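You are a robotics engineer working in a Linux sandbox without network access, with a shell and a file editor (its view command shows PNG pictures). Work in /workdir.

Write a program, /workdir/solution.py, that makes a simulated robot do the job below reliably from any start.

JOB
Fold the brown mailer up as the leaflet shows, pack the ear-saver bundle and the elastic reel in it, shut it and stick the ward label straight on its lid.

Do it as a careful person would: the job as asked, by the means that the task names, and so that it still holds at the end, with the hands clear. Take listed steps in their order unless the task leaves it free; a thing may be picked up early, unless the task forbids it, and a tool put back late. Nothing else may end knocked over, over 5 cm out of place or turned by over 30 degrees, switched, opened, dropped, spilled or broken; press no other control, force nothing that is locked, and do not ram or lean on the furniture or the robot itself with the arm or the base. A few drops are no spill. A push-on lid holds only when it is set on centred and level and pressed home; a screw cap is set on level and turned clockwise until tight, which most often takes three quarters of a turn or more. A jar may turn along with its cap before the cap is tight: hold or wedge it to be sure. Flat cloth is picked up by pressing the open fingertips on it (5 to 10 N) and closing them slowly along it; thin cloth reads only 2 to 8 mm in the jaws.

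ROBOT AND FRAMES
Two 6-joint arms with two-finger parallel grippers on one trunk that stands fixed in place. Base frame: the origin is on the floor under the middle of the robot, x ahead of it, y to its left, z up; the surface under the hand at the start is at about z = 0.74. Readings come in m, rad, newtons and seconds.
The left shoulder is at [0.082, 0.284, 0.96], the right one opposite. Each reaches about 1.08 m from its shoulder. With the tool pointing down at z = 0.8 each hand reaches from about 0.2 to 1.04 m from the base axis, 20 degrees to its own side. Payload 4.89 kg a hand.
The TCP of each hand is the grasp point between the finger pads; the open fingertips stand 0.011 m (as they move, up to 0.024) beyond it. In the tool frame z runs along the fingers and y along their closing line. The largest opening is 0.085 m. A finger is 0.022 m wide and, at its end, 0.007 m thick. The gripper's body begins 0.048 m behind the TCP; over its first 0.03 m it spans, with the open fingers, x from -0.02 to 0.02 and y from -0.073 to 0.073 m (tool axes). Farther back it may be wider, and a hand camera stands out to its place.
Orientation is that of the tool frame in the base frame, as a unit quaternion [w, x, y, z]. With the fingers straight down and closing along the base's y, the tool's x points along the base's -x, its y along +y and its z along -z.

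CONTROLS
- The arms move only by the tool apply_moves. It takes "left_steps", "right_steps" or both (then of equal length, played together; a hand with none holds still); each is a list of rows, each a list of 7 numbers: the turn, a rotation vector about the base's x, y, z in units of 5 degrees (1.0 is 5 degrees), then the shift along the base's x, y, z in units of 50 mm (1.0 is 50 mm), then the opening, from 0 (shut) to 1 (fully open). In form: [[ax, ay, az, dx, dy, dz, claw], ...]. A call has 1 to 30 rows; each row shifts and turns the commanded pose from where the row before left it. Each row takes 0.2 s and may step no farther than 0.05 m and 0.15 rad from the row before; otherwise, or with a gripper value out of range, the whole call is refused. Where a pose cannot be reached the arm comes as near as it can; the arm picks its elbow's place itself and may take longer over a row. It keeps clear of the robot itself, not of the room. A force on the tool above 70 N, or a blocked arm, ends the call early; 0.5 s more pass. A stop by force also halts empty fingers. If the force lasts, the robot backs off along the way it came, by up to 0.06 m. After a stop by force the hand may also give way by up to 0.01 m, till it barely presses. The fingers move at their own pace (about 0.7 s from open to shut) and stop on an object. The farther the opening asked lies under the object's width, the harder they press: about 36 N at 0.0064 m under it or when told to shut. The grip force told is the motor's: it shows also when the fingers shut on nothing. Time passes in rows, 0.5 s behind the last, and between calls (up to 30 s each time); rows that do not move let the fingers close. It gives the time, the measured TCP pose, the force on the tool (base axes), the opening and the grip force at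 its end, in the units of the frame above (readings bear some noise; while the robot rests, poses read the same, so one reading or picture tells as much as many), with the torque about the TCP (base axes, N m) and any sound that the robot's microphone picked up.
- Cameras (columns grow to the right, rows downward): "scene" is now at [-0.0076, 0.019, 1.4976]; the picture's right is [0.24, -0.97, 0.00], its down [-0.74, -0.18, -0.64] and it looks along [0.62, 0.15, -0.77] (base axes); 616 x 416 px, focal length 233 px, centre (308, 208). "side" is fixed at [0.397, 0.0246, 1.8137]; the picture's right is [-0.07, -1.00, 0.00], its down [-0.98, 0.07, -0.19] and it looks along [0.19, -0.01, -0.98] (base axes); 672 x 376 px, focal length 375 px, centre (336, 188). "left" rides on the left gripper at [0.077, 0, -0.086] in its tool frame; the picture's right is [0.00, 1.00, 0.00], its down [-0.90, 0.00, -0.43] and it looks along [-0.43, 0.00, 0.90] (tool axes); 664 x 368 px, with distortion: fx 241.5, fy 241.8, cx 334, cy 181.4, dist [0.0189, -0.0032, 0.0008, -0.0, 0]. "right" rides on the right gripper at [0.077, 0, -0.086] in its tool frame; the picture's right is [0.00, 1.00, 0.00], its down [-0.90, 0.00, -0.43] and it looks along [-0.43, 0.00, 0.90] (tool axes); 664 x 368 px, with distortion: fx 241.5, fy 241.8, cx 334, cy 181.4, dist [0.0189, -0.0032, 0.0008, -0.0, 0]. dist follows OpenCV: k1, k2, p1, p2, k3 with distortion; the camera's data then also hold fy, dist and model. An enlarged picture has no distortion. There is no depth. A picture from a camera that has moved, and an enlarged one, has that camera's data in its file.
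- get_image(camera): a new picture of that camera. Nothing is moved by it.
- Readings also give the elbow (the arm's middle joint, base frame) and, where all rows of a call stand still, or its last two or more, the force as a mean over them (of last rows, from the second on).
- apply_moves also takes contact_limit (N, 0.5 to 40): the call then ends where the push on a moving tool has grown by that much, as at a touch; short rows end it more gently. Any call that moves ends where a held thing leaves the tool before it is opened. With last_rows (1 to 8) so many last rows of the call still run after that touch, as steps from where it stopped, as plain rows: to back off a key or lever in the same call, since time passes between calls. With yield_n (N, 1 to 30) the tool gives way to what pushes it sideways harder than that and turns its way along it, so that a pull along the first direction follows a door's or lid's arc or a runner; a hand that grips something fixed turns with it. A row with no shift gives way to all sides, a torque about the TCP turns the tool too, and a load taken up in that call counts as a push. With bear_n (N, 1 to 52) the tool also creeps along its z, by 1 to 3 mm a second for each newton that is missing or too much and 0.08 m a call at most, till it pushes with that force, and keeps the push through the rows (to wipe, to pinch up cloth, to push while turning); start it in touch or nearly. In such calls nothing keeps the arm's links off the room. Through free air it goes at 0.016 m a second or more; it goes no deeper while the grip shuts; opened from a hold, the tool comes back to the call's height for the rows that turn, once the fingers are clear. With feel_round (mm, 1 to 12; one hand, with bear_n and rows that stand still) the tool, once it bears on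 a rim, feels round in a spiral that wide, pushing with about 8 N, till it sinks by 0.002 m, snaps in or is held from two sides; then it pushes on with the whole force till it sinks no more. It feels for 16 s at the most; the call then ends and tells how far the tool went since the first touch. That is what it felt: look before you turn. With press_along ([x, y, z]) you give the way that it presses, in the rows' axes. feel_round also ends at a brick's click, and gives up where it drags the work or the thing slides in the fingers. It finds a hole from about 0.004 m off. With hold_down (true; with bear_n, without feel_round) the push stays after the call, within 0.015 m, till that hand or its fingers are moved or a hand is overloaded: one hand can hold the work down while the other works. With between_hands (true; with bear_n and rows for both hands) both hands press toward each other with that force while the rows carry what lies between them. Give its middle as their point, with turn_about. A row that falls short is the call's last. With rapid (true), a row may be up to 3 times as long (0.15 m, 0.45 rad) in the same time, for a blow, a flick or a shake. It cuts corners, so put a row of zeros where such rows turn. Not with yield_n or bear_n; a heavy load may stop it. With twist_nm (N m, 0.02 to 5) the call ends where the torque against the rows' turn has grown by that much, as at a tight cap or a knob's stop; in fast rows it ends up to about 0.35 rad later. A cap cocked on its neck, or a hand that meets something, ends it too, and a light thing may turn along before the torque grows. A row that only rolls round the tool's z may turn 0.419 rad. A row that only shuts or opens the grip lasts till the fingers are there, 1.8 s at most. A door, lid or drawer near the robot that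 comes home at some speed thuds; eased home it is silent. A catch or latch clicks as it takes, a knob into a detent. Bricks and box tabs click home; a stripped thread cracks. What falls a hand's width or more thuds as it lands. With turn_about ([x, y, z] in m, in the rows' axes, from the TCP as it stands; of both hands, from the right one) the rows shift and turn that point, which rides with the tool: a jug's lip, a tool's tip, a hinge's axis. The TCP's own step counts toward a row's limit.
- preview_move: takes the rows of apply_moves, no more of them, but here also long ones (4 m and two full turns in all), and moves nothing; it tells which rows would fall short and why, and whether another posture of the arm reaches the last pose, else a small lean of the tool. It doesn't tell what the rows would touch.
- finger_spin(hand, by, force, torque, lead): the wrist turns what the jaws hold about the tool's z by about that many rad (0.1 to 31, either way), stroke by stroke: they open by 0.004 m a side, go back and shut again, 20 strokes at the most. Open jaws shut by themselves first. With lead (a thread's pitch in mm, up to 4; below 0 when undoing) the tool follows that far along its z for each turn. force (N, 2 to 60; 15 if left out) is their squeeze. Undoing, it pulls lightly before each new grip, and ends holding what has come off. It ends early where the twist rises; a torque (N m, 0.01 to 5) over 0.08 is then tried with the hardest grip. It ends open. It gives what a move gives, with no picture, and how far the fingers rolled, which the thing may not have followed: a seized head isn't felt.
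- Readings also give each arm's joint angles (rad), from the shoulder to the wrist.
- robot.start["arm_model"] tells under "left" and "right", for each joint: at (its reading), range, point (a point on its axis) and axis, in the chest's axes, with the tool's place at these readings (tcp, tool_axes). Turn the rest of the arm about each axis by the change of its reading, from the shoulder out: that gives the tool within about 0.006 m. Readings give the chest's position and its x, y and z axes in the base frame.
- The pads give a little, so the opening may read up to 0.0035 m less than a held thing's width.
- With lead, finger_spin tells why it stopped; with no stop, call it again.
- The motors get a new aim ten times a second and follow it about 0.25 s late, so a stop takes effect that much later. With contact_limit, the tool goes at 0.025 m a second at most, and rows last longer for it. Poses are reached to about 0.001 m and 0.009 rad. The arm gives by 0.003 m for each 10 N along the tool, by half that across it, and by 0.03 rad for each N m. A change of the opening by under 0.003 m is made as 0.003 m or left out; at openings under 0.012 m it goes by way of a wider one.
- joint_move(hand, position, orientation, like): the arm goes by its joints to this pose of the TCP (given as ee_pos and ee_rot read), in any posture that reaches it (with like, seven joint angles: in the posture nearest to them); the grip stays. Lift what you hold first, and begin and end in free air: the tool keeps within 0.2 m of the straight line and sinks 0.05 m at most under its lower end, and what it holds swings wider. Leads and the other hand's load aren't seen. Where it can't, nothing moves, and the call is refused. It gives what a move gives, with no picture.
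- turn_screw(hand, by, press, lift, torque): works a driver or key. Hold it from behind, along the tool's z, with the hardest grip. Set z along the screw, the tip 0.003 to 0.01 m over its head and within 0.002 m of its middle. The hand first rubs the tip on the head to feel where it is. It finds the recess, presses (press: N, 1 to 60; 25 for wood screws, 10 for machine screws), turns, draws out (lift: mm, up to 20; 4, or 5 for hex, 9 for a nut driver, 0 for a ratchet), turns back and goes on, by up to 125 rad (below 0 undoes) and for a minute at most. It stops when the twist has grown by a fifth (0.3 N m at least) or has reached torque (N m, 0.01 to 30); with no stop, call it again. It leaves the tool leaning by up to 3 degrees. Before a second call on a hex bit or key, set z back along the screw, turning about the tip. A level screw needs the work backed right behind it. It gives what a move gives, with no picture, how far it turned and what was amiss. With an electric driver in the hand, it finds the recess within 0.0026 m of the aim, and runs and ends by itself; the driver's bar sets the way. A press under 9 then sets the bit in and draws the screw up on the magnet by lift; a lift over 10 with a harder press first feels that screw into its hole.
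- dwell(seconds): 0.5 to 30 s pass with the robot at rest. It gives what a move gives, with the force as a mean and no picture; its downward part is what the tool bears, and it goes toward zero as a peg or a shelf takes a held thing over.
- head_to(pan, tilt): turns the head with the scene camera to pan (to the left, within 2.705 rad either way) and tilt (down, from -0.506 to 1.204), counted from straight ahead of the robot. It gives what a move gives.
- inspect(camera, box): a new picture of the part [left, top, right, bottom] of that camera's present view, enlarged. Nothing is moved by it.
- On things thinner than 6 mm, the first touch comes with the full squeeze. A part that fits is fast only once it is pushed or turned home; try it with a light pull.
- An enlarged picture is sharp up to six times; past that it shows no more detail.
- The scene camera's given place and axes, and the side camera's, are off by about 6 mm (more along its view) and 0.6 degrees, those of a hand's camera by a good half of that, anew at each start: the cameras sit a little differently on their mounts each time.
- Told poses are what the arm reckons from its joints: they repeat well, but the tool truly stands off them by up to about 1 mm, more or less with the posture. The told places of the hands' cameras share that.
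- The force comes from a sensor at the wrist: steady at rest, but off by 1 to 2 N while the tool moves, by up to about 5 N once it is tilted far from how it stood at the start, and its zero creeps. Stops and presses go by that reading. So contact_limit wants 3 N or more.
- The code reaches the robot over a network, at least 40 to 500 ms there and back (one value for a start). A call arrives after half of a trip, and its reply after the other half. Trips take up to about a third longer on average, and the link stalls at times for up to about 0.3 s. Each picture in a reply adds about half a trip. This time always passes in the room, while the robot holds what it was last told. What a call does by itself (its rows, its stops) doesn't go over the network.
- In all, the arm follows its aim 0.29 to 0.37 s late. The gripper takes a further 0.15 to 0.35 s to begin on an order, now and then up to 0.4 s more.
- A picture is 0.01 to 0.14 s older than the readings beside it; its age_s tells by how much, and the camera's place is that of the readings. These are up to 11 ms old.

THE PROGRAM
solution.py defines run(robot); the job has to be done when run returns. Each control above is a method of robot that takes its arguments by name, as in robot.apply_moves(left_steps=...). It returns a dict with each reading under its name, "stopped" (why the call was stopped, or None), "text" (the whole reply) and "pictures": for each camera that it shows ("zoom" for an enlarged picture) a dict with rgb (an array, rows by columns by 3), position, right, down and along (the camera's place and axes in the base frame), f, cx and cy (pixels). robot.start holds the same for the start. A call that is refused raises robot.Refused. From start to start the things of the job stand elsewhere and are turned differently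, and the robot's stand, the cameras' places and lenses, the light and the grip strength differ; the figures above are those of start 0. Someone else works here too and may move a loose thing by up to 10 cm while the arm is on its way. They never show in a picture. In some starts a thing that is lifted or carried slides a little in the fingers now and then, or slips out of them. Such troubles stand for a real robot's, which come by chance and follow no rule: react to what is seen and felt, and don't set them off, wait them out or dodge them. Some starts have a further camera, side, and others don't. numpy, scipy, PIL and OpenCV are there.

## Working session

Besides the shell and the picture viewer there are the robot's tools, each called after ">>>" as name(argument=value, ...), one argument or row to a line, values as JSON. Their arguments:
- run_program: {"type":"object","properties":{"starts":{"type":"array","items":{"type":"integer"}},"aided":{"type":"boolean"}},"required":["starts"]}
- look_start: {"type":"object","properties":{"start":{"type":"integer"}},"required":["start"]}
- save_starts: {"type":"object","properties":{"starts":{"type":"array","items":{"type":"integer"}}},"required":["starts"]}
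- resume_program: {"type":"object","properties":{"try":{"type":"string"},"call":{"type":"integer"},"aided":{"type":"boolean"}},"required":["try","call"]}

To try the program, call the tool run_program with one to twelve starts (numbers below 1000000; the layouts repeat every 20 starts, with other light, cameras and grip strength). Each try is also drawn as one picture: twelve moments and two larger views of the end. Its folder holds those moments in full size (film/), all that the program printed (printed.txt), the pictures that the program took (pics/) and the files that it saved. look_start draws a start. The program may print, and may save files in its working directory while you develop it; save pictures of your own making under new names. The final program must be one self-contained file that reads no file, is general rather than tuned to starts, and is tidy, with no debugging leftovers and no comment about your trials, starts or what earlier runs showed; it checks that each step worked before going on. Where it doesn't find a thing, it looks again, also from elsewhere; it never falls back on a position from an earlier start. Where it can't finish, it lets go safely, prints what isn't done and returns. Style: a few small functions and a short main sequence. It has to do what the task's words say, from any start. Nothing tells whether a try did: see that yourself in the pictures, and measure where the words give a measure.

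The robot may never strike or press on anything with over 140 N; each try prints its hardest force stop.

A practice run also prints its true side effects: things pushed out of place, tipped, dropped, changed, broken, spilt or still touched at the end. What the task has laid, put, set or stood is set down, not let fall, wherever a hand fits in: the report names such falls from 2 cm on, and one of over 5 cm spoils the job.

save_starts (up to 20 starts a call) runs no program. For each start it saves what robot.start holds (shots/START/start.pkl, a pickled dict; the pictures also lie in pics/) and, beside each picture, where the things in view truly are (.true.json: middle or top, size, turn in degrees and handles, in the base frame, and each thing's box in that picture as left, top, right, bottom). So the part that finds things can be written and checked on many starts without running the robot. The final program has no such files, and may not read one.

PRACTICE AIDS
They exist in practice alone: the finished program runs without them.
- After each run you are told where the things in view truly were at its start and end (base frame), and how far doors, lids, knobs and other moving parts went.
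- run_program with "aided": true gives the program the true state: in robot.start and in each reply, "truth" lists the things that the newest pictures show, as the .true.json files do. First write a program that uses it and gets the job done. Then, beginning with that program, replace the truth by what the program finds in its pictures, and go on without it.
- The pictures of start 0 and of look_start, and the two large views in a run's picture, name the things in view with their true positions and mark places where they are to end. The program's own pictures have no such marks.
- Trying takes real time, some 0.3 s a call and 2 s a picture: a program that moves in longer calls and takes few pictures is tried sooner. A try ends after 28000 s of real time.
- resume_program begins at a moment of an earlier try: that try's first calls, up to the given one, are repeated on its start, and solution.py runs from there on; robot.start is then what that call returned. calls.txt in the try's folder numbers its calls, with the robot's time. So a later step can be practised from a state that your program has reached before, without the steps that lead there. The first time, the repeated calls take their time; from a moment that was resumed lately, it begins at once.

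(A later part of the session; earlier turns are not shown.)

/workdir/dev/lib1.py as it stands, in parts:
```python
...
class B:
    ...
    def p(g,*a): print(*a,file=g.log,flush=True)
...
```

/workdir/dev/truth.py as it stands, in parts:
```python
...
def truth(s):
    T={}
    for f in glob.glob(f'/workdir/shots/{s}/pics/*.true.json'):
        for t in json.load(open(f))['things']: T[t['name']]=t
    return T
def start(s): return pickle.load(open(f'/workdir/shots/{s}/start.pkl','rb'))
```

```bash
cd /workdir; ls; ls dev runs; cat dev/lib1.py dev/ck.py dev/f2.py
```

```text
dev
pics
runs
shots
solution.py
start0
dev:
ck.py
e1.py
e2.py
e3.py
e4.py
e5.py
f1.py
f2.py
lg
lib0.py
lib1.py
m1.py
mk
rect.py
sheet.py
truth.py
x1.py

runs:
002_start1
003_start1
004_start1
005_start1
006_start1
007_start1
007_start21
007_start41
008_start1
008_start9
009_start16
010_start16
010_start36
010_start56
010_start76
011_start24
011_start4
011_start44
011_start64
012_start14
012_start5
013_start14
013_start34
014_start14
014_start5
015_start14
015_start5
import numpy as np, json, time, os
from PIL import Image
from scipy.spatial.transform import Rotation as Rot
np.set_printoptions(precision=4,suppress=True,linewidth=200)
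X_,Y_,Z=np.eye(3)
H={1:'right',-1:'left'}
START=int(os.getcwd().split('start')[-1].split('_')[0]); VAR=START//20
def rot(ax,deg):
    ax=np.array(ax,float); return Rot.from_rotvec(ax/np.linalg.norm(ax)*np.radians(deg)).as_matrix()
def q2R(q): return Rot.from_quat([q[1],q[2],q[3],q[0]]).as_matrix()
def unit(v): v=np.array(v,float); return v/np.linalg.norm(v)
def tool(z,x):
    z=unit(z); x=unit(np.array(x,float)-z*np.dot(x,z)); return np.c_[x,np.cross(z,x),z]
def tipz(w): return np.sqrt(57.5**2-(w/2-5.7)**2)-33.2
def cs(a): return np.cos(np.radians(a)),np.sin(np.radians(a))
def lean(x=0,y=0): return unit([np.tan(np.radians(x)),np.tan(np.radians(y)),1])
class Short(Exception): pass
class B:
    def __init__(g,robot):
        g.r=robot; g.last=robot.start; g.cmd={}; g.T={}; g.log=open('log.txt','w'); g.note(robot.start); g.cams=dict(robot.start.get('pictures') or {})
        for c in g.cams: g.cams[c]=dict(g.cams[c],rgb=g.cams[c]['rgb'][:,:,:0])
        for s in H: g.cmd[s]=(*g.pose(s),min(85,g.last[H[s]+'_width']*1e3))
    def p(g,*a): print(*a,file=g.log,flush=True)
    def truth(g,r):
        if r.get('truth'): g.seen=[]
        for t in r.get('truth') or []:
            k=t['name'].replace('brown mailer ',''); g.T[k]=t; g.seen.append(k)
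    def note(g,r): g.last=r; g.truth(r); return r
    def pose(g,s): return np.array(g.last[H[s]+'_ee_pos']),q2R(g.last[H[s]+'_ee_rot'])
    def sync(g,s): g.cmd[s]=(*g.pose(s),g.cmd[s][2])
    def F(g,s): return np.array(g.last.get(H[s]+'_mean force',g.last[H[s]+'_force']))
    def rows(g,s,path):
        p,R,w=g.cmd[s]; out=[]
        for p2,R2,w2 in path:
            out.append([*map(float,Rot.from_matrix(R2@R.T).as_rotvec()/np.radians(5)),*map(float,(p2-p)/0.05),float(w2/85)]); p,R=p2,R2
        return out
    def play(g,paths,**kw):
        n=max(map(len,paths.values()))
        paths={s:P+[P[-1]]*(n-len(P)) for s,P in paths.items()}
        for i in range(0,n,30):
            r=g.note(g.r.apply_moves(**{H[s]+'_steps':g.rows(s,P[i:i+30]) for s,P in paths.items()},**kw))
            for s,P in paths.items(): g.cmd[s]=P[i:i+30][-1]
            if 'bear_n' in kw or r['stopped']:
                for s in paths: g.sync(s)
            if r['stopped']:
                g.p('STOP',r['stopped'][:90])
                if 'passed its limit' in r['stopped']: raise Short()
                break
            for s in paths:
                if 'out of reach' in r['text'] or np.linalg.norm(g.pose(s)[0]-g.cmd[s][0])>0.03:
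                    g.p('SHORT',[l for l in r['text'].split('\n') if 'short' in l or 'reach' in l or 'row' in l]); g.sync(s); raise Short()
        return r
    def interp(g,a,ways,v,wr):
        P=[]
        for b in ways:
            rv=Rot.from_matrix(b[1]@a[1].T).as_rotvec()
            n=int(max(1,np.ceil(np.linalg.norm(b[0]-a[0])*1e3/v-1e-6),np.ceil(np.linalg.norm(rv)/wr)))
            for k in range(1,n+1): P.append((a[0]+(b[0]-a[0])*k/n,Rot.from_rotvec(rv*k/n).as_matrix()@a[1],b[2]))
            a=b
        return P
    def go(g,hw,v=45,wr=0.14,**kw): return g.play({s:g.interp(g.cmd[s],w,v,wr) for s,w in hw.items()},**kw)
    def mv(g,s,ways,v=45,**kw): return g.go({s:ways},v,**kw)
    def air(g,s,ways,v=45): g.mv(s,ways,v); g.sync(s)
    def frame(g):
        m=g.T['brown mailer']; g.C=np.array([*m['centre'][:2],0.74]); g.yaw=m['yaw']; g.M=rot(Z,g.yaw)
    def W(g,*p): return g.C+g.M@np.array(p,float)/1e3
    def at(g,p,up,cam,w=0,off=(0,0,0)):
        R=g.M@tool(-np.array(up,float),cam)
        return (g.W(*p)-R@(np.array([0,0,tipz(w)])+off)/1e3,R,w)
    def by(g,a,d,w=None): return (a[0]+g.M@np.array(d,float)/1e3,a[1],a[2] if w is None else w)
    def up(g,a,z,w=None): return (np.array([*a[0][:2],max(a[0][2],0.74+z/1e3)]),a[1],a[2] if w is None else w)
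    def st(g,tag,s=None):
        A=' '.join(f"{''.join(x[0] for x in k.split())}={g.T[k]['now']:.0f}" for k in sorted(g.seen) if abs(g.T[k].get('now',0))>0.6)
        m=g.T['brown mailer']; d=(np.array(m['centre'])-g.C)@g.M*1e3; x=''
        f=lambda v:'['+' '.join(f'{a:.1f}' for a in v)+']'
        if s:
            p,R=g.pose(s); w=g.last[H[s]+'_width']*1e3
            x=f"tip{f((p+R[:,2]*tipz(w)/1e3-g.C)@g.M*1e3)} e{f((p-g.cmd[s][0])@g.M*1e3)} F{f(g.F(s)@g.M)} w{w:.0f} O{f(g.F(-s)@g.M)}"
        snd=[l for l in g.last['text'].split('\n') if 'sound' in l or 'heard' in l or 'click' in l]
        g.p(tag,x,A,f"box({d[0]:.0f} {d[1]:.0f} {d[2]:.0f} {m['yaw']-g.yaw:.0f} {m['tilt']})",*snd)
    def snap(g,name,at=None,rad=0.3,cam='side'):
        if at is None: r=g.r.get_image(camera=cam); im=r['pictures'][cam]
        else:
            c=g.cams[cam]; d=np.array(at)-c['position']; z=d@np.array(c['along'])
            u=c['cx']+c['f']*(d@np.array(c['right']))/z; v=c['cy']+c['f']*(d@np.array(c['down']))/z; k=c['f']*rad/z
            Hh,W=c['rgb'].shape[:2]
            r=g.r.inspect(camera=cam,box=[int(max(0,u-k)),int(max(0,v-k*.6)),int(min(W,u+k)),int(min(Hh,v+k*.6))]); im=r['pictures']['zoom']
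        g.truth(r)
        if name: Image.fromarray(im['rgb']).save(name+'.png')
        return im
    def look(g,n,at=(0,0,30),rad=0.3,cam='side'): g.snap(n,g.W(*at),rad,cam); g.st('look '+n)
    def press(g,s,p,up,cam,w=0,n=25,z=130):
        a=g.at((p[0],p[1],p[2]+11*abs(unit(up)@Z-1)**.5*1.35),up,cam,w)
        g.air(s,[g.up(g.cmd[s],z,w),g.up(a,z),g.by(a,(0,0,6))]); F0=g.F(s)
        g.mv(s,[g.by(a,(0,0,-n/3))],6)
        for k in range(1):
            F=(g.F(s)-F0)@g.M
            g.mv(s,[g.by(g.cmd[s],(F[0]/3,F[1]/3,(F[2]-n)/2.6))],5)
        g.st('hold',s)
    def release(g,s,z=130):
        for k in range(2): g.air(s,[g.up(g.cmd[s],z)]) if k==0 or g.pose(s)[0][2]<0.735+z/1e3 else 0
import os,glob,pickle
def resume_state(robot):
    t=robot.start['time']
    if t==0: return None
    S=os.getcwd().split('start')[-1].split('_')[0]
    best=None
    for f in sorted(glob.glob(f'/workdir/runs/*start{S}*/ck_*.pkl')):
        d=pickle.load(open(f,'rb'))
        if abs(d['time']-t)<0.051 and np.allclose(d['pos'],robot.start['left_ee_pos']+robot.start['right_ee_pos'],atol=3e-4): best=d
    return best
class Count:
    def __init__(s,r,n): s.r=r; s.n=n; s.start=r.start; s.Refused=r.Refused
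    def __getattr__(s,k):
        f=getattr(s.r,k)
        def g(**kw):
            s.n+=1; return f(**kw)
        return g
def stages(robot,B,L,stop=None):
    d=resume_state(robot); robot=Count(robot,d['n'] if d else 0); b=B(robot); t0=time.time()
    names=[n for n,_ in L]; i0=0
    if d:
        b.__dict__.update(d['state']); i0=names.index(d['stage'])+1
    for n,f in L[i0:]:
        try: f(b)
        except Exception:
            import traceback; b.p(' '.join(traceback.format_exc().split()[-12:])); break
        b.note(robot.dwell(seconds=0.5))
        st={k:v for k,v in b.__dict__.items() if k not in('r','log','last')}
        pickle.dump(dict(stage=n,n=robot.n,time=b.last['time'],pos=b.last['left_ee_pos']+b.last['right_ee_pos'],state=st),open(f'ck_{n}.pkl','wb'))
        b.p(f'== {n} call {robot.n} t={b.last["time"]} wall={time.time()-t0:.0f}')
        if n==stop: break
def vec(g,v): return list(map(float,g.M@unit(v)))
def crack(g,s,hinge,d,R0,n_edge,cam,force,top,rows):
    """hinge point, outward direction d, radius of the edge, outward normal of the edge"""
    d=np.array(d,float); h=np.array(hinge,float); ne=unit(n_edge)
    def arc(a,dz=0,back=0):
        c,k=cs(a); return g.at(h+d*R0*c+Z*(R0*k+dz)+ne*(6.5+back),Z,cam)
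    a0=arc(0,dz=7,back=6)
    g.air(s,[g.up(g.cmd[s],90,0),g.up(a0,70),a0])
    g.mv(s,[arc(0,dz=-1.5,back=6),arc(0,dz=-1.5,back=2),arc(0,dz=-1.5,back=-force/4)],4); g.st('push',s)
    b=g.cmd[s]; off=b[0]-arc(0)[0]; A=top*(np.arange(1,rows+1)/rows)**1.4
    g.play({s:[b]*3+[(arc(a)[0]+off,*b[1:]) for a in A]},bear_n=force,press_along=vec(g,-ne-Z*0.3)); g.st(top,s)
    g.air(s,[g.by(g.cmd[s],d*12+Z*12),g.by(g.cmd[s],d*R0*(1-cs(top)[0])+d*22+Z*12)],20); g.st('let go',s)
def front(g,s=1):
    g.frame(); g.press(-s,(-s*5,30,3),Z,(0,1,0),n=36); g.look('a',(0,-90,0),0.1)
    crack(g,s,(s*25,-56.5,0),(0,-1,0),62.8,(0,-1,0),(s,0,0),19,50,12)
    P=lambda y,z,L=0:g.at((s*80,y,z),lean(s*18,-L),(s,0,0))
    g.air(s,[P(-138,45,25),P(-132,9,25)])
    g.mv(s,[P(-122,9,25),P(-113,14,25),P(-103,24,22),P(-90,32,15),P(-75,38,8),P(-62,41)],10); g.st(92,s)
    g.mv(s,[P(-45,41),P(-30,33),P(-22,22),P(-20,16)],12); g.st(168,s)
    g.air(s,[P(-24,35),P(-40,70),P(-60,110)],25); g.st('off',s)
def back(g,s=1):
    ne=np.array([s*0.33,0.944,0]); g.release(-s,20); g.press(-s,(-s*5,10,3),lean(-s*10,-12),(-s,0,0),n=25,z=30); g.look('b',(0,150,0),0.12)
    g.air(s,[g.at((s*170,-40,110),Z,(s,0,0)),g.at((s*170,150,70),Z,(s,0,0))])
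    crack(g,s,(s*110,56.5,0),(0,1,0),159,ne,np.cross(ne,Z)*s,9,62,16)
    g.air(s,[g.at((s*200,190,120),lean(s*30),(0,-1,0))])
    g.release(-s); g.frame(); g.press(-s,(-s*203,0,3),lean(-s*20),(-s,0,0),70,30)
    def P(a,r=125,x=122,dz=0):
        c,k=cs(a); return g.at((s*x,56.5+r*c+11*k,r*k-9*c+dz),lean(s*50),(0,-1,0))
    g.air(s,[P(0,x=190,dz=60),P(0,x=165,dz=18),P(0,dz=18)]); g.st('under',s)
    g.mv(s,[P(a) for a in(12,22,34,46,58,70)],25); g.st(70,s)
    g.mv(s,[P(82,x=115),P(95,x=100),P(108,110,80),P(120,95,75),P(132,75,75),P(143,55,75)],25); g.st(143,s)
    g.mv(s,[P(152,50,75),P(160,50,75)],8); g.st(160,s)
    g.air(s,[P(143,55,75),P(125,80,80),P(105,100,90),P(85,100,110),P(70,100,130),P(70,100,200)],30); g.st('off',s)
    g.look('c')
def hold_base(g,s): g.press(s,(s*45,-5,3),lean(s*22,-12),(s*.5,-1,0),0,30,z=120)
def ear(g,s,f,amax=155):
    def at(a,rho=34,gap=0):
        c,n=cs(a); d=np.array([s*c,-f*n,0]); N=np.array([s*n,f*c,0])
        up=unit((s*0.75,-f*0.2*max(0,a-60)/95,0.66)); R=tool(-up,(0,-1,0))
        sup=11*abs(R[:,0]@N)+7*abs(R[:,1]@N)
        return g.at(np.array([s*100,f*56.5,13])+rho*d+(1.5+sup+gap)*N,up,(0,-1,0))
    p0=at(0,gap=16)
    g.air(s,[g.by(g.cmd[s],(s*20,0,0)),g.by(p0,(s*60,0,60)),p0]); g.st('at ear',s)
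    g.mv(s,[at(a) for a in(0,10,20,32,45,60,75,90)],12); g.st(90,s)
    g.mv(s,[at(a) for a in np.linspace(105,amax,5)],12); g.st(amax,s)
    p=at(90,gap=12); g.air(s,[at(130),at(105),p,g.by(p,(s*70,0,60))],25); g.st('off',s)
def ears(g,s):
    g.release(-s); g.frame(); hold_base(g,-s); g.look('d%d'%s,(s*100,0,30),0.12)
    ear(g,s,1); ear(g,s,-1); g.look('e%d'%s,(s*100,0,30),0.12)
def run(robot):
    stages(robot,B,[('front',front),('back',back),('earsR',lambda g:ears(g,1))])
```

View /workdir/start0/pics/000_scene.png

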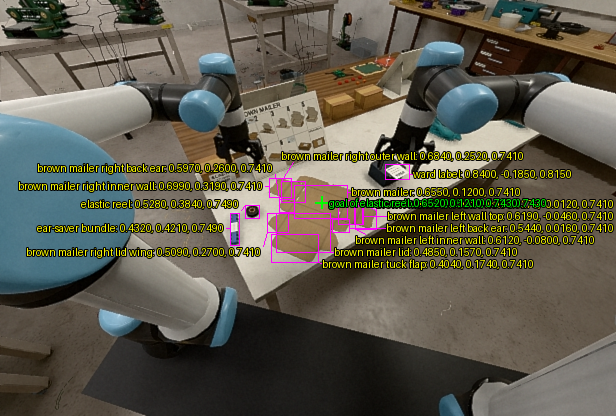

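```bash
cd /workdir; ls runs/00[2-6]*/*.png runs/013*/*.png runs/015*/*.png pics | head -60; cat runs/013_start14/log.txt | cut -c1-220; cat runs/015_start14/log.txt | cut -c1-220; cat runs/015_start14/calls.txt | cut -c1-300
```

```text
runs/002_start1/blank.png
runs/002_start1/film.png
runs/002_start1/label.png
runs/002_start1/leaf0.png
runs/002_start1/leaf1.png
runs/002_start1/leaf2.png
runs/002_start1/leaf3.png
runs/003_start1/c1.png
runs/003_start1/film.png
runs/003_start1/l1.png
runs/003_start1/l2.png
runs/003_start1/r1.png
runs/003_start1/s1.png
runs/004_start1/film.png
runs/004_start1/s0.png
runs/004_start1/s1.png
runs/004_start1/s2.png
runs/005_start1/film.png
runs/005_start1/s0.png
runs/005_start1/s1.png
runs/006_start1/film.png
runs/006_start1/s0.png
runs/013_start14/a.png
runs/013_start14/b.png
runs/013_start14/c.png
runs/013_start14/film.png
runs/013_start34/a.png
runs/013_start34/b.png
runs/013_start34/c.png
runs/013_start34/film.png
runs/015_start14/a.png
runs/015_start14/film.png
runs/015_start5/a.png
runs/015_start5/film.png

pics:
hold tip[25.1 24.6 7.6] e[0.2 0.6 7.7] F[-1.1 -6.1 21.2] w0 O[0.1 0.6 0.1]  box(0 0 1 0 0)
hold tip[25.1 24.6 7.5] e[0.7 2.2 13.6] F[-1.9 -5.2 35.0] w0 O[-0.1 0.6 -0.2]  box(0 0 1 0 0)
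hold tip[25.2 24.6 7.5] e[1.3 3.5 15.0] F[-1.8 -1.1 38.9] w0 O[0.3 0.7 0.1]  box(0 0 1 0 0)
look a   box(0 0 1 0 0)
push tip[-32.0 -125.1 -0.1] e[0.2 -0.7 0.9] F[0.3 -1.8 2.8] w0 O[-1.6 -0.4 38.3]  box(0 0 1 0 0)
bear tip[-32.5 -122.8 0.1] e[0.0 0.0 0.0] F[-1.6 -13.2 4.1] w0 O[-1.3 0.4 37.7]  box(-1 0 1 0 0)
6 tip[-33.3 -119.9 3.9] e[0.0 0.0 0.0] F[-4.8 -15.8 -0.8] w0 O[-0.2 4.2 36.0] fw=3 box(-0 2 1 -1 0)
10 tip[-33.8 -118.4 8.1] e[0.0 0.0 0.0] F[-4.9 -17.2 -0.1] w0 O[0.2 6.0 35.4] fw=8 box(-1 4 1 -2 0)
14 tip[-34.2 -117.2 11.8] e[0.0 0.0 0.0] F[-6.6 -17.6 -0.7] w0 O[0.6 7.5 34.9] fw=11 box(-0 4 1 -2 0)
18 tip[-34.1 -115.4 16.2] e[0.0 0.0 0.0] F[-5.1 -17.6 -0.4] w0 O[0.6 8.3 34.5] fw=15 box(-0 4 1 -2 0)
22 tip[-34.2 -113.6 20.5] e[0.0 0.0 0.0] F[-7.7 -19.2 1.4] w0 O[0.9 8.6 34.4] fw=20 box(-0 4 1 -2 0)
28 tip[-33.2 -111.6 28.5] e[0.0 0.0 0.0] F[-5.1 -10.8 0.5] w0 O[0.9 8.4 34.8] fw=26 box(-0 4 1 -2 0)
36 tip[-31.5 -102.7 36.3] e[0.0 0.0 0.0] F[-0.8 -1.2 -0.1] w0 O[0.8 7.8 35.5] fw=10 box(-0 4 1 -2 0)
46 tip[-31.7 -85.0 35.2] e[0.0 0.0 0.0] F[0.3 -0.1 0.1] w0 O[0.7 7.6 35.4] fw=10 box(-0 4 1 -2 0)
off [  0.2  21.7 -10. ]
92 tip[-32.1 -61.4 46.0] e[-0.1 -0.0 0.0] F[-0.6 -0.4 -0.5] w0 O[0.5 7.6 36.1] fw=10 box(-0 4 1 -2 0)
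168 tip[-31.4 -20.2 11.5] e[0.7 -0.1 -0.5] F[-0.8 0.0 0.4] w0 O[1.1 7.2 36.1] fw=10 box(-0 4 1 -2 0)
off tip[-31.1 -59.8 149.1] e[0.0 0.0 0.0] F[-0.3 0.4 -0.3] w0 O[0.4 6.8 35.8] fw=10 box(-0 4 1 -2 0)
== front call 20 t=43.4 wall=120
hold tip[202.9 1.0 4.9] e[-0.4 1.0 7.3] F[-3.5 -2.3 17.3] w72 O[-0.2 0.3 0.4] fw=10 box(0 0 2 0 0)
hold tip[202.6 0.6 4.6] e[0.1 1.4 13.4] F[-1.8 -2.7 33.3] w74 O[-0.3 0.0 0.5] fw=10 box(0 0 2 0 0)
hold tip[202.6 0.7 4.4] e[0.8 2.4 15.1] F[-2.3 -3.1 35.6] w75 O[-0.2 0.2 0.3] fw=10 box(0 0 2 0 0)
look b  fw=10 box(0 0 2 0 0)
push tip[113.9 221.1 0.1] e[0.2 1.2 1.1] F[2.5 4.9 1.5] w0 O[-1.7 -3.0 36.0] fw=10 box(0 0 2 0 0)
bear tip[113.5 220.9 0.1] e[0.0 0.0 0.0] F[1.8 4.8 1.7] w0 O[-2.0 -3.3 36.2] fw=10 box(0 0 2 0 0)
6 tip[113.1 219.8 15.0] e[0.0 0.0 0.0] F[0.8 5.0 -0.5] w0 O[-2.0 -3.6 36.3] bw=4 fw=10 l=3 rlw=2 box(-0 -1 2 0 0)
10 tip[112.8 217.8 26.9] e[0.0 0.0 0.0] F[0.9 5.8 -1.1] w0 O[-2.0 -3.6 36.3] bw=6 fw=10 l=5 rlw=4 box(-0 -1 2 0 0)
14 tip[112.7 215.2 37.1] e[0.0 0.0 0.0] F[0.5 6.2 0.4] w0 O[-2.1 -3.7 36.4] bw=8 fw=10 l=8 rlw=6 box(-0 -1 2 0 0)
18 tip[112.8 211.5 48.4] e[0.0 0.0 0.0] F[-0.2 5.4 0.3] w0 O[-2.0 -3.8 36.4] bw=11 fw=10 l=9 rlw=6 box(-0 -1 2 0 0)
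22 tip[112.8 207.5 58.3] e[0.0 0.0 0.0] F[1.0 6.5 0.5] w0 O[-2.0 -3.9 36.4] bw=13 fw=10 l=12 rlw=7 box(0 -2 2 0 0)
28 tip[113.1 200.3 73.5] e[0.0 0.0 0.0] F[1.4 5.3 0.8] w0 O[-2.0 -3.7 36.5] bw=18 fw=10 l=13 rlw=7 box(0 -2 2 0 0)
36 tip[111.5 183.1 88.5] e[0.0 0.0 0.0] F[0.2 0.6 -0.2] w0 O[-2.1 -3.5 36.3] bw=2 fw=10 l=-1 box(0 -2 2 0 0)
46 tip[108.0 155.7 101.4] e[0.0 0.0 0.0] F[0.1 0.5 -0.3] w0 O[-2.0 -3.5 36.3] bw=2 fw=10 l=-1 box(0 -2 2 0 0)
off [ -6.  -17.  -12.6]
72 tip[114.3 106.9 136.4] e[0.0 -0.1 -0.6] F[0.3 0.2 0.2] w0 O[-2.1 -3.0 36.2] bw=2 fw=10 l=-1 box(0 -2 2 0 0)
140 tip[-0.6 3.3 51.7] e[-0.6 -0.0 0.3] F[-0.6 -0.3 0.4] w0 O[-1.8 -3.9 37.1] bw=2 fw=10 l=-1 box(0 -2 2 0 0)
160 tip[-0.1 13.0 19.3] e[-0.1 0.0 0.5] F[-0.3 0.7 0.9] w0 O[-2.0 -3.4 36.3] bw=2 fw=10 l=-1 box(0 -2 2 0 0)
off tip[-169.7 -60.0 169.7] e[0.0 0.0 0.0] F[0.7 1.3 0.2] w0 O[-1.4 -3.6 35.9]  box(0 -2 2 0 0)
look c   box(0 -2 2 0 0)
== back call 43 t=89.8 wall=260
hold tip[-4.7 30.2 2.4] e[2.1 1.0 15.7] F[-2.2 -2.3 32.7] w0 O[0.6 0.3 0.3]  box(0 0 1 0 0)
look a   box(0 0 1 0 0)
push tip[25.3 -125.2 -1.1] e[0.2 -3.9 0.4] F[0.9 -12.5 4.5] w0 O[-1.9 -1.8 31.7]  box(0 0 1 0 0)
STOP stopped in row 8 (left hand): the force on the tool passed its limit at 70 N (the readings
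in play if 'passed its limit' in r['stopped']: raise Short() ^^^^^^^^^^^^^ <run_path>.Short
1 6.4 s apply_moves
2 8.1 s apply_moves
3 9.2 s apply_moves
4 9.4 s inspect
5 15.1 s apply_moves
6 17.4 s apply_moves
7 19.8 s apply_moves
```

```bash
cd /workdir; python3 - <<'E'
from PIL import Image
ims=[Image.open(f'runs/002_start1/{n}.png') for n in ['leaf0','leaf1','leaf2','leaf3','blank','label']]
print([i.size for i in ims])
W=Image.new('RGB',(672*2,376*3))
for k,i in enumerate(ims): W.paste(i.resize((672,376)),((k%2)*672,(k//2)*376))
W.save('/tmp/a.png')
E
```

```text
[(672, 376), (672, 376), (672, 376), (672, 376), (672, 376), (672, 376)]
```

View /tmp/a.png

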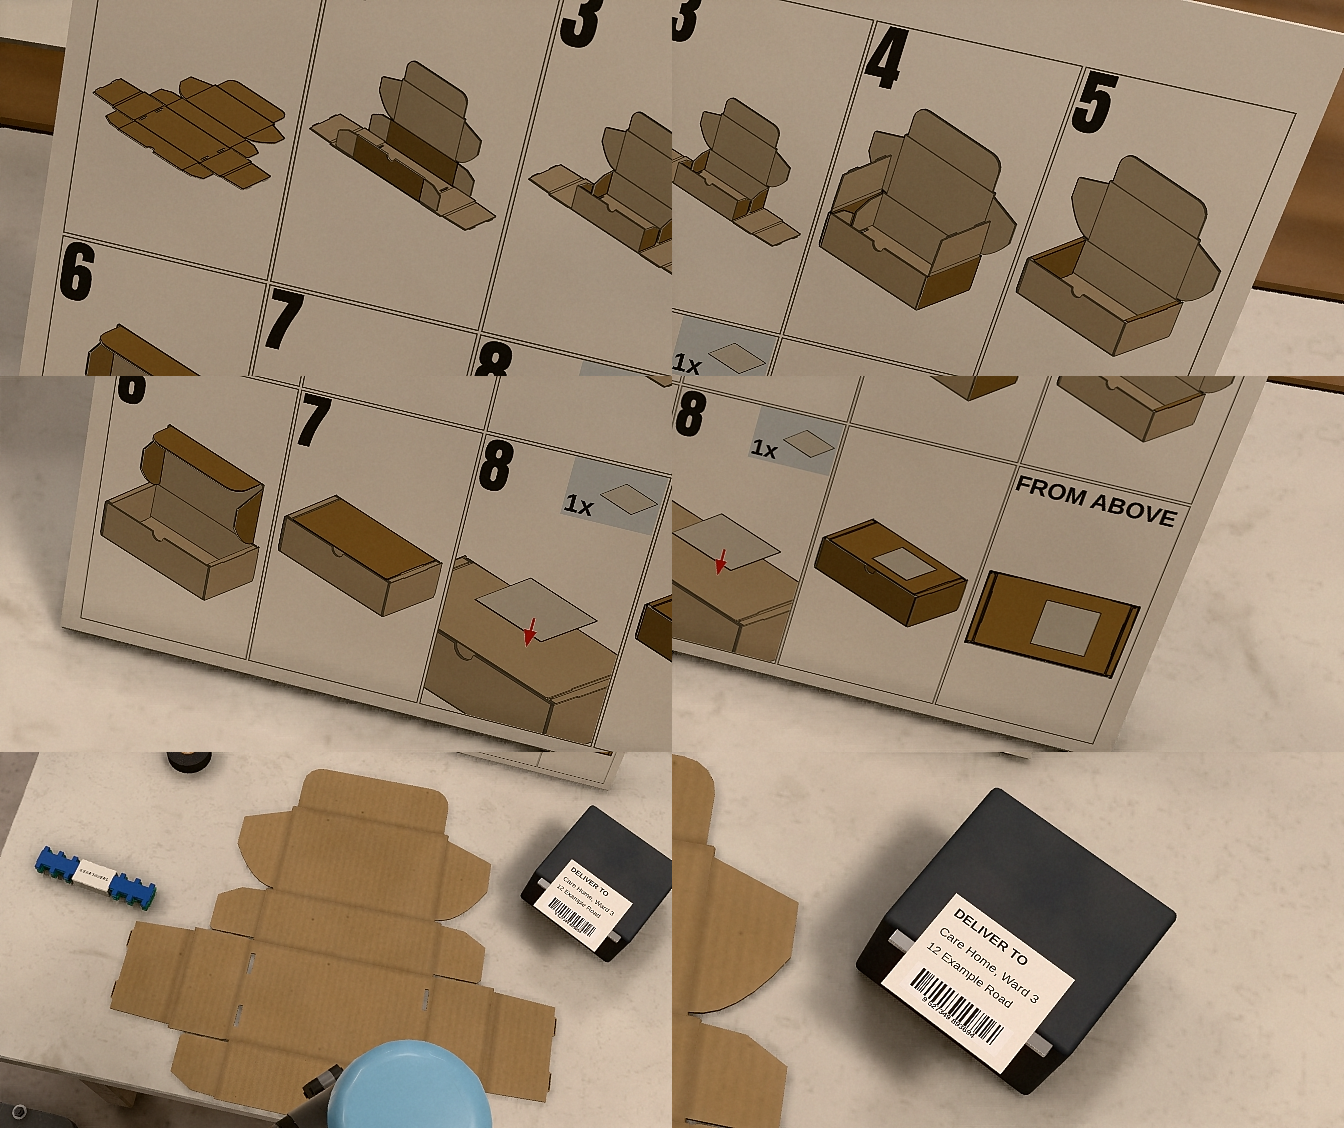

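```bash
cd /workdir; head -c 1500 dev/m1.py; echo; cat dev/truth.py dev/rect.py; python3 - <<'E'
import sys; sys.path.insert(0,'dev')
from truth import *
T=truth(3)
for k,v in (T.items() if isinstance(T,dict) else [(t['name'],t) for t in T]): print(k,{a:b for a,b in v.items() if a not in('name','box')})
for s in range(20): print(s,list(start(s)['pictures']),end='; ')
E
```

```text
def run(robot):
    stages(robot,B,[
     ('drag',lambda g:(drag(g,(0.622,-0.063),-45),h1(g,1),g.look('a'))),
     ('back',lambda g:(back(g,-1),g.look('b'))),
     ('front',lambda g:(front(g,-1),g.look('c'))),
     ('earsL',lambda g:(g.frame(),g.mv(-1,[g.tp((-190,-70,130),Z,(0,-1,0))]),ear(g,-1,-1),ear(g,-1,1),g.look('d'))),
    ])

import json,glob,pickle,numpy as np
def truth(s):
    T={}
    for f in glob.glob(f'/workdir/shots/{s}/pics/*.true.json'):
        for t in json.load(open(f))['things']: T[t['name']]=t
    return T
def start(s): return pickle.load(open(f'/workdir/shots/{s}/start.pkl','rb'))
import json,glob,numpy as np,cv2
from PIL import Image
def rect(f,C,yaw,x0,x1,y0,y1,s=2.5,z=0.743):
    c=json.load(open(f[:-4]+'.json')); im=np.array(Image.open(f).convert('RGB'))
    X,Y=np.meshgrid(np.arange(x0,x1,1/s),np.arange(y1,y0,-1/s)); a=np.radians(yaw)
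    P=np.stack([C[0]+(X*np.cos(a)-Y*np.sin(a))/1e3,C[1]+(X*np.sin(a)+Y*np.cos(a))/1e3,X*0+z],-1)-c['position']
    d=P@np.array(c['along']); u=c['cx']+c['f']*(P@np.array(c['right']))/d; v=c['cy']+c['f']*(P@np.array(c['down']))/d
    o=cv2.remap(im,u.astype('f'),v.astype('f'),cv2.INTER_CUBIC)
    for x in range(int(np.ceil(x0/20))*20,x1,20):
        for y in range(int(np.ceil(y0/20))*20,y1,20): cv2.circle(o,(int((x-x0)*s),int((y1-y)*s)),1 if x%100 or y%100 else 3,(0,0,255),-1)
    return o
brown mailer {'centre': [0.332, -0.404, 0.741], 'size': [0.206, 0.113, 0.003], 'yaw': -76.0, 'tilt': 0, 'foot_top_z': [0.74, 0.743]}
ear-saver bundle {'centre': [0.3, -0.061, 0.749], 'size': [0.14, 0.028, 0.019], 'yaw': -128.0, 'tilt': 0, 'foot_top_z': [0.74, 0.759]}
brown mailer inside {'top': [0.336, -0.403, 0.743], 'size': [0.162, 0.086], 'yaw': -76.0}
elastic reel {'centre': [0.514, -0.084, 0.749], 'size': [0.054, 0.054, 0.019], 'yaw': -74.0, 'tilt': 0, 'foot_top_z': [0.74, 0.759]}
ward label {'centre': [0.501, -0.752, 0.815], 'size': [0.076, 0.07, 0.0], 'yaw': -54.0, 'tilt': 0, 'foot_top_z': [0.815, 0.816]}
brown mailer right back ear {'centre': [0.447, -0.504, 0.741], 'handles': [[0.448, -0.523, 0.741]], 'moves': 'turns', 'axis': [-0.97, -0.25, 0.0], 'pivot': [0.443, -0.479, 0.741], 'now': 0.0, 'shut_open': [90.0, 0.0]}
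brown mailer right lid wing {'centre': [0.53, -0.472, 0.741], 'handles': [[0.547, -0.491, 0.741]], 'moves': 'turns', 'axis': [-0.97, -0.25, 0.0], 'pivot': [0.522, -0.45, 0.741], 'now': 0.0, 'shut_open': [90.0, 0.0]}
brown mailer right wall top {'centre': [0.374, -0.569, 0.741], 'moves': 'turns', 'axis': [-0.97, -0.25, 0.0], 'pivot': [0.373, -0.565, 0.741], 'now': 0.0, 'shut_open': [90.0, 0.0]}
brown mailer right inner wall {'centre': [0.383, -0.602, 0.741], 'handles': [[0.388, -0.624, 0.741]], 'moves': 'turns', 'axis': [-0.97, -0.25, 0.0], 'pivot': [0.375, -0.572, 0.741], 'now': 0.0, 'shut_open': [90.0, 0.0]}
brown mailer right outer wall {'centre': [0.365, -0.535, 0.741], 'moves': 'turns', 'axis': [-0.97, -0.25, 0.0], 'pivot': [0.358, -0.504, 0.741], 'now': -0.0, 'shut_open': [90.0, 0.0]}
label feeder {'centre': [0.54, -0.724, 0.777], 'size': [0.12, 0.118, 0.075], 'yaw': -54.0, 'tilt': 0, 'foot_top_z': [0.74, 0.815]}
brown mailer back wall {'centre': [0.417, -0.382, 0.741], 'moves': 'turns', 'axis': [0.25, -0.97, 0.0], 'pivot': [0.387, -0.39, 0.741], 'now': -0.0, 'shut_open': [90.0, 0.0]}
brown mailer lid {'centre': [0.501, -0.361, 0.741], 'moves': 'turns', 'axis': [0.25, -0.97, 0.0], 'pivot': [0.448, -0.374, 0.741], 'now': -0.0, 'shut_open': [90.0, 0.0]}
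brown mailer right front ear {'centre': [0.279, -0.547, 0.741], 'handles': [[0.288, -0.564, 0.741]], 'moves': 'turns', 'axis': [-0.97, -0.25, 0.0], 'pivot': [0.271, -0.523, 0.741], 'now': -0.0, 'shut_open': [90.0, 0.0]}
brown mailer tuck flap {'centre': [0.581, -0.34, 0.741], 'handles': [[0.601, -0.335, 0.741]], 'moves': 'turns', 'axis': [0.25, -0.97, 0.0], 'pivot': [0.554, -0.347, 0.741], 'now': -0.0, 'shut_open': [90.0, 0.0]}
leaflet {'centre': [0.782, -0.427, 0.873], 'size': [0.42, 0.193, 0.265], 'yaw': -92.0, 'tilt': 0, 'foot_top_z': [0.74, 1.005]}
0 ['scene', 'right', 'left', 'side']; 1 ['scene', 'right', 'left', 'side']; 2 ['scene', 'right', 'left', 'side']; 3 ['scene', 'right', 'left', 'side']; 4 ['scene', 'right', 'left', 'side']; 5 ['scene', 'right', 'left', 'side']; 6 ['scene', 'right', 'left', 'side']; 7 ['scene', 'right', 'left', 'side']; 8 ['scene', 'right', 'left', 'side']; 9 ['scene', 'right', 'left', 'side']; 10 ['scene', 'right', 'left', 'side']; 11 ['scene', 'right', 'left', 'side']; 12 ['scene', 'right', 'left', 'side']; 13 ['scene', 'right', 'left', 'side']; 14 ['scene', 'right', 'left', 'side']; 15 ['scene', 'right', 'left', 'side']; 16 ['scene', 'right', 'left', 'side']; 17 ['scene', 'right', 'left', 'side']; 18 ['scene', 'right', 'left', 'side']; 19 ['scene', 'right', 'left', 'side']; 
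```

```bash
cd /workdir; cat > dev/lay.py <<'E'
import sys; sys.path.insert(0,'/workdir/dev')
from truth import *
import cv2
from PIL import Image
def top(c,s,x0=0.1,x1=1.3,y0=-0.95,y1=0.65,z=0.74):
    X,Y=np.meshgrid(np.arange(x1,x0,-1/s),np.arange(y1,y0,-1/s),indexing='ij')
    P=np.stack([X,Y,X*0+z],-1)-c['position']; d=P@np.array(c['along'])
    u=c['cx']+c['f']*(P@np.array(c['right']))/d; v=c['cy']+c['f']*(P@np.array(c['down']))/d
    return cv2.remap(c['rgb'],u.astype('f'),v.astype('f'),cv2.INTER_LINEAR)
if __name__=='__main__':
  out=[];S=220
  for s in range(20):
    st=start(s); a=top(st['pictures']['side'],S); b=top(st['pictures']['scene'],S)
    m=a.sum(2)==0; a[m]=b[m]; T=truth(s)
    px=lambda p:(int((0.65-p[1])*S),int((1.3-p[0])*S))
    for n in('leaflet','label feeder','ear-saver bundle','elastic reel','brown mailer'):
        if n not in T: continue
        t=T[n]; c,k=np.cos(np.radians(t['yaw'])),np.sin(np.radians(t['yaw'])); w,h=t['size'][0]/2,t['size'][1]/2
        cv2.polylines(a,[np.array([px((t['centre'][0]+c*i*w-k*j*h,t['centre'][1]+k*i*w+c*j*h)) for i,j in((1,1),(1,-1),(-1,-1),(-1,1))])],True,(255,0,0))
    for x in np.arange(0.2,1.3,0.2):
        for y in np.arange(-0.8,0.65,0.2): cv2.circle(a,px((x,y)),2 if abs(y)<.01 and abs(x-.6)<.01 else 1,(0,0,255),-1)
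    cv2.putText(a,str(s),(3,18),0,0.7,(255,255,0),2); out.append(a)
  Image.fromarray(np.vstack([np.hstack(out[i:i+5]) for i in range(0,20,5)])).save('/tmp/a.png')
E
python3 dev/lay.py
```

```text
(no output)
```

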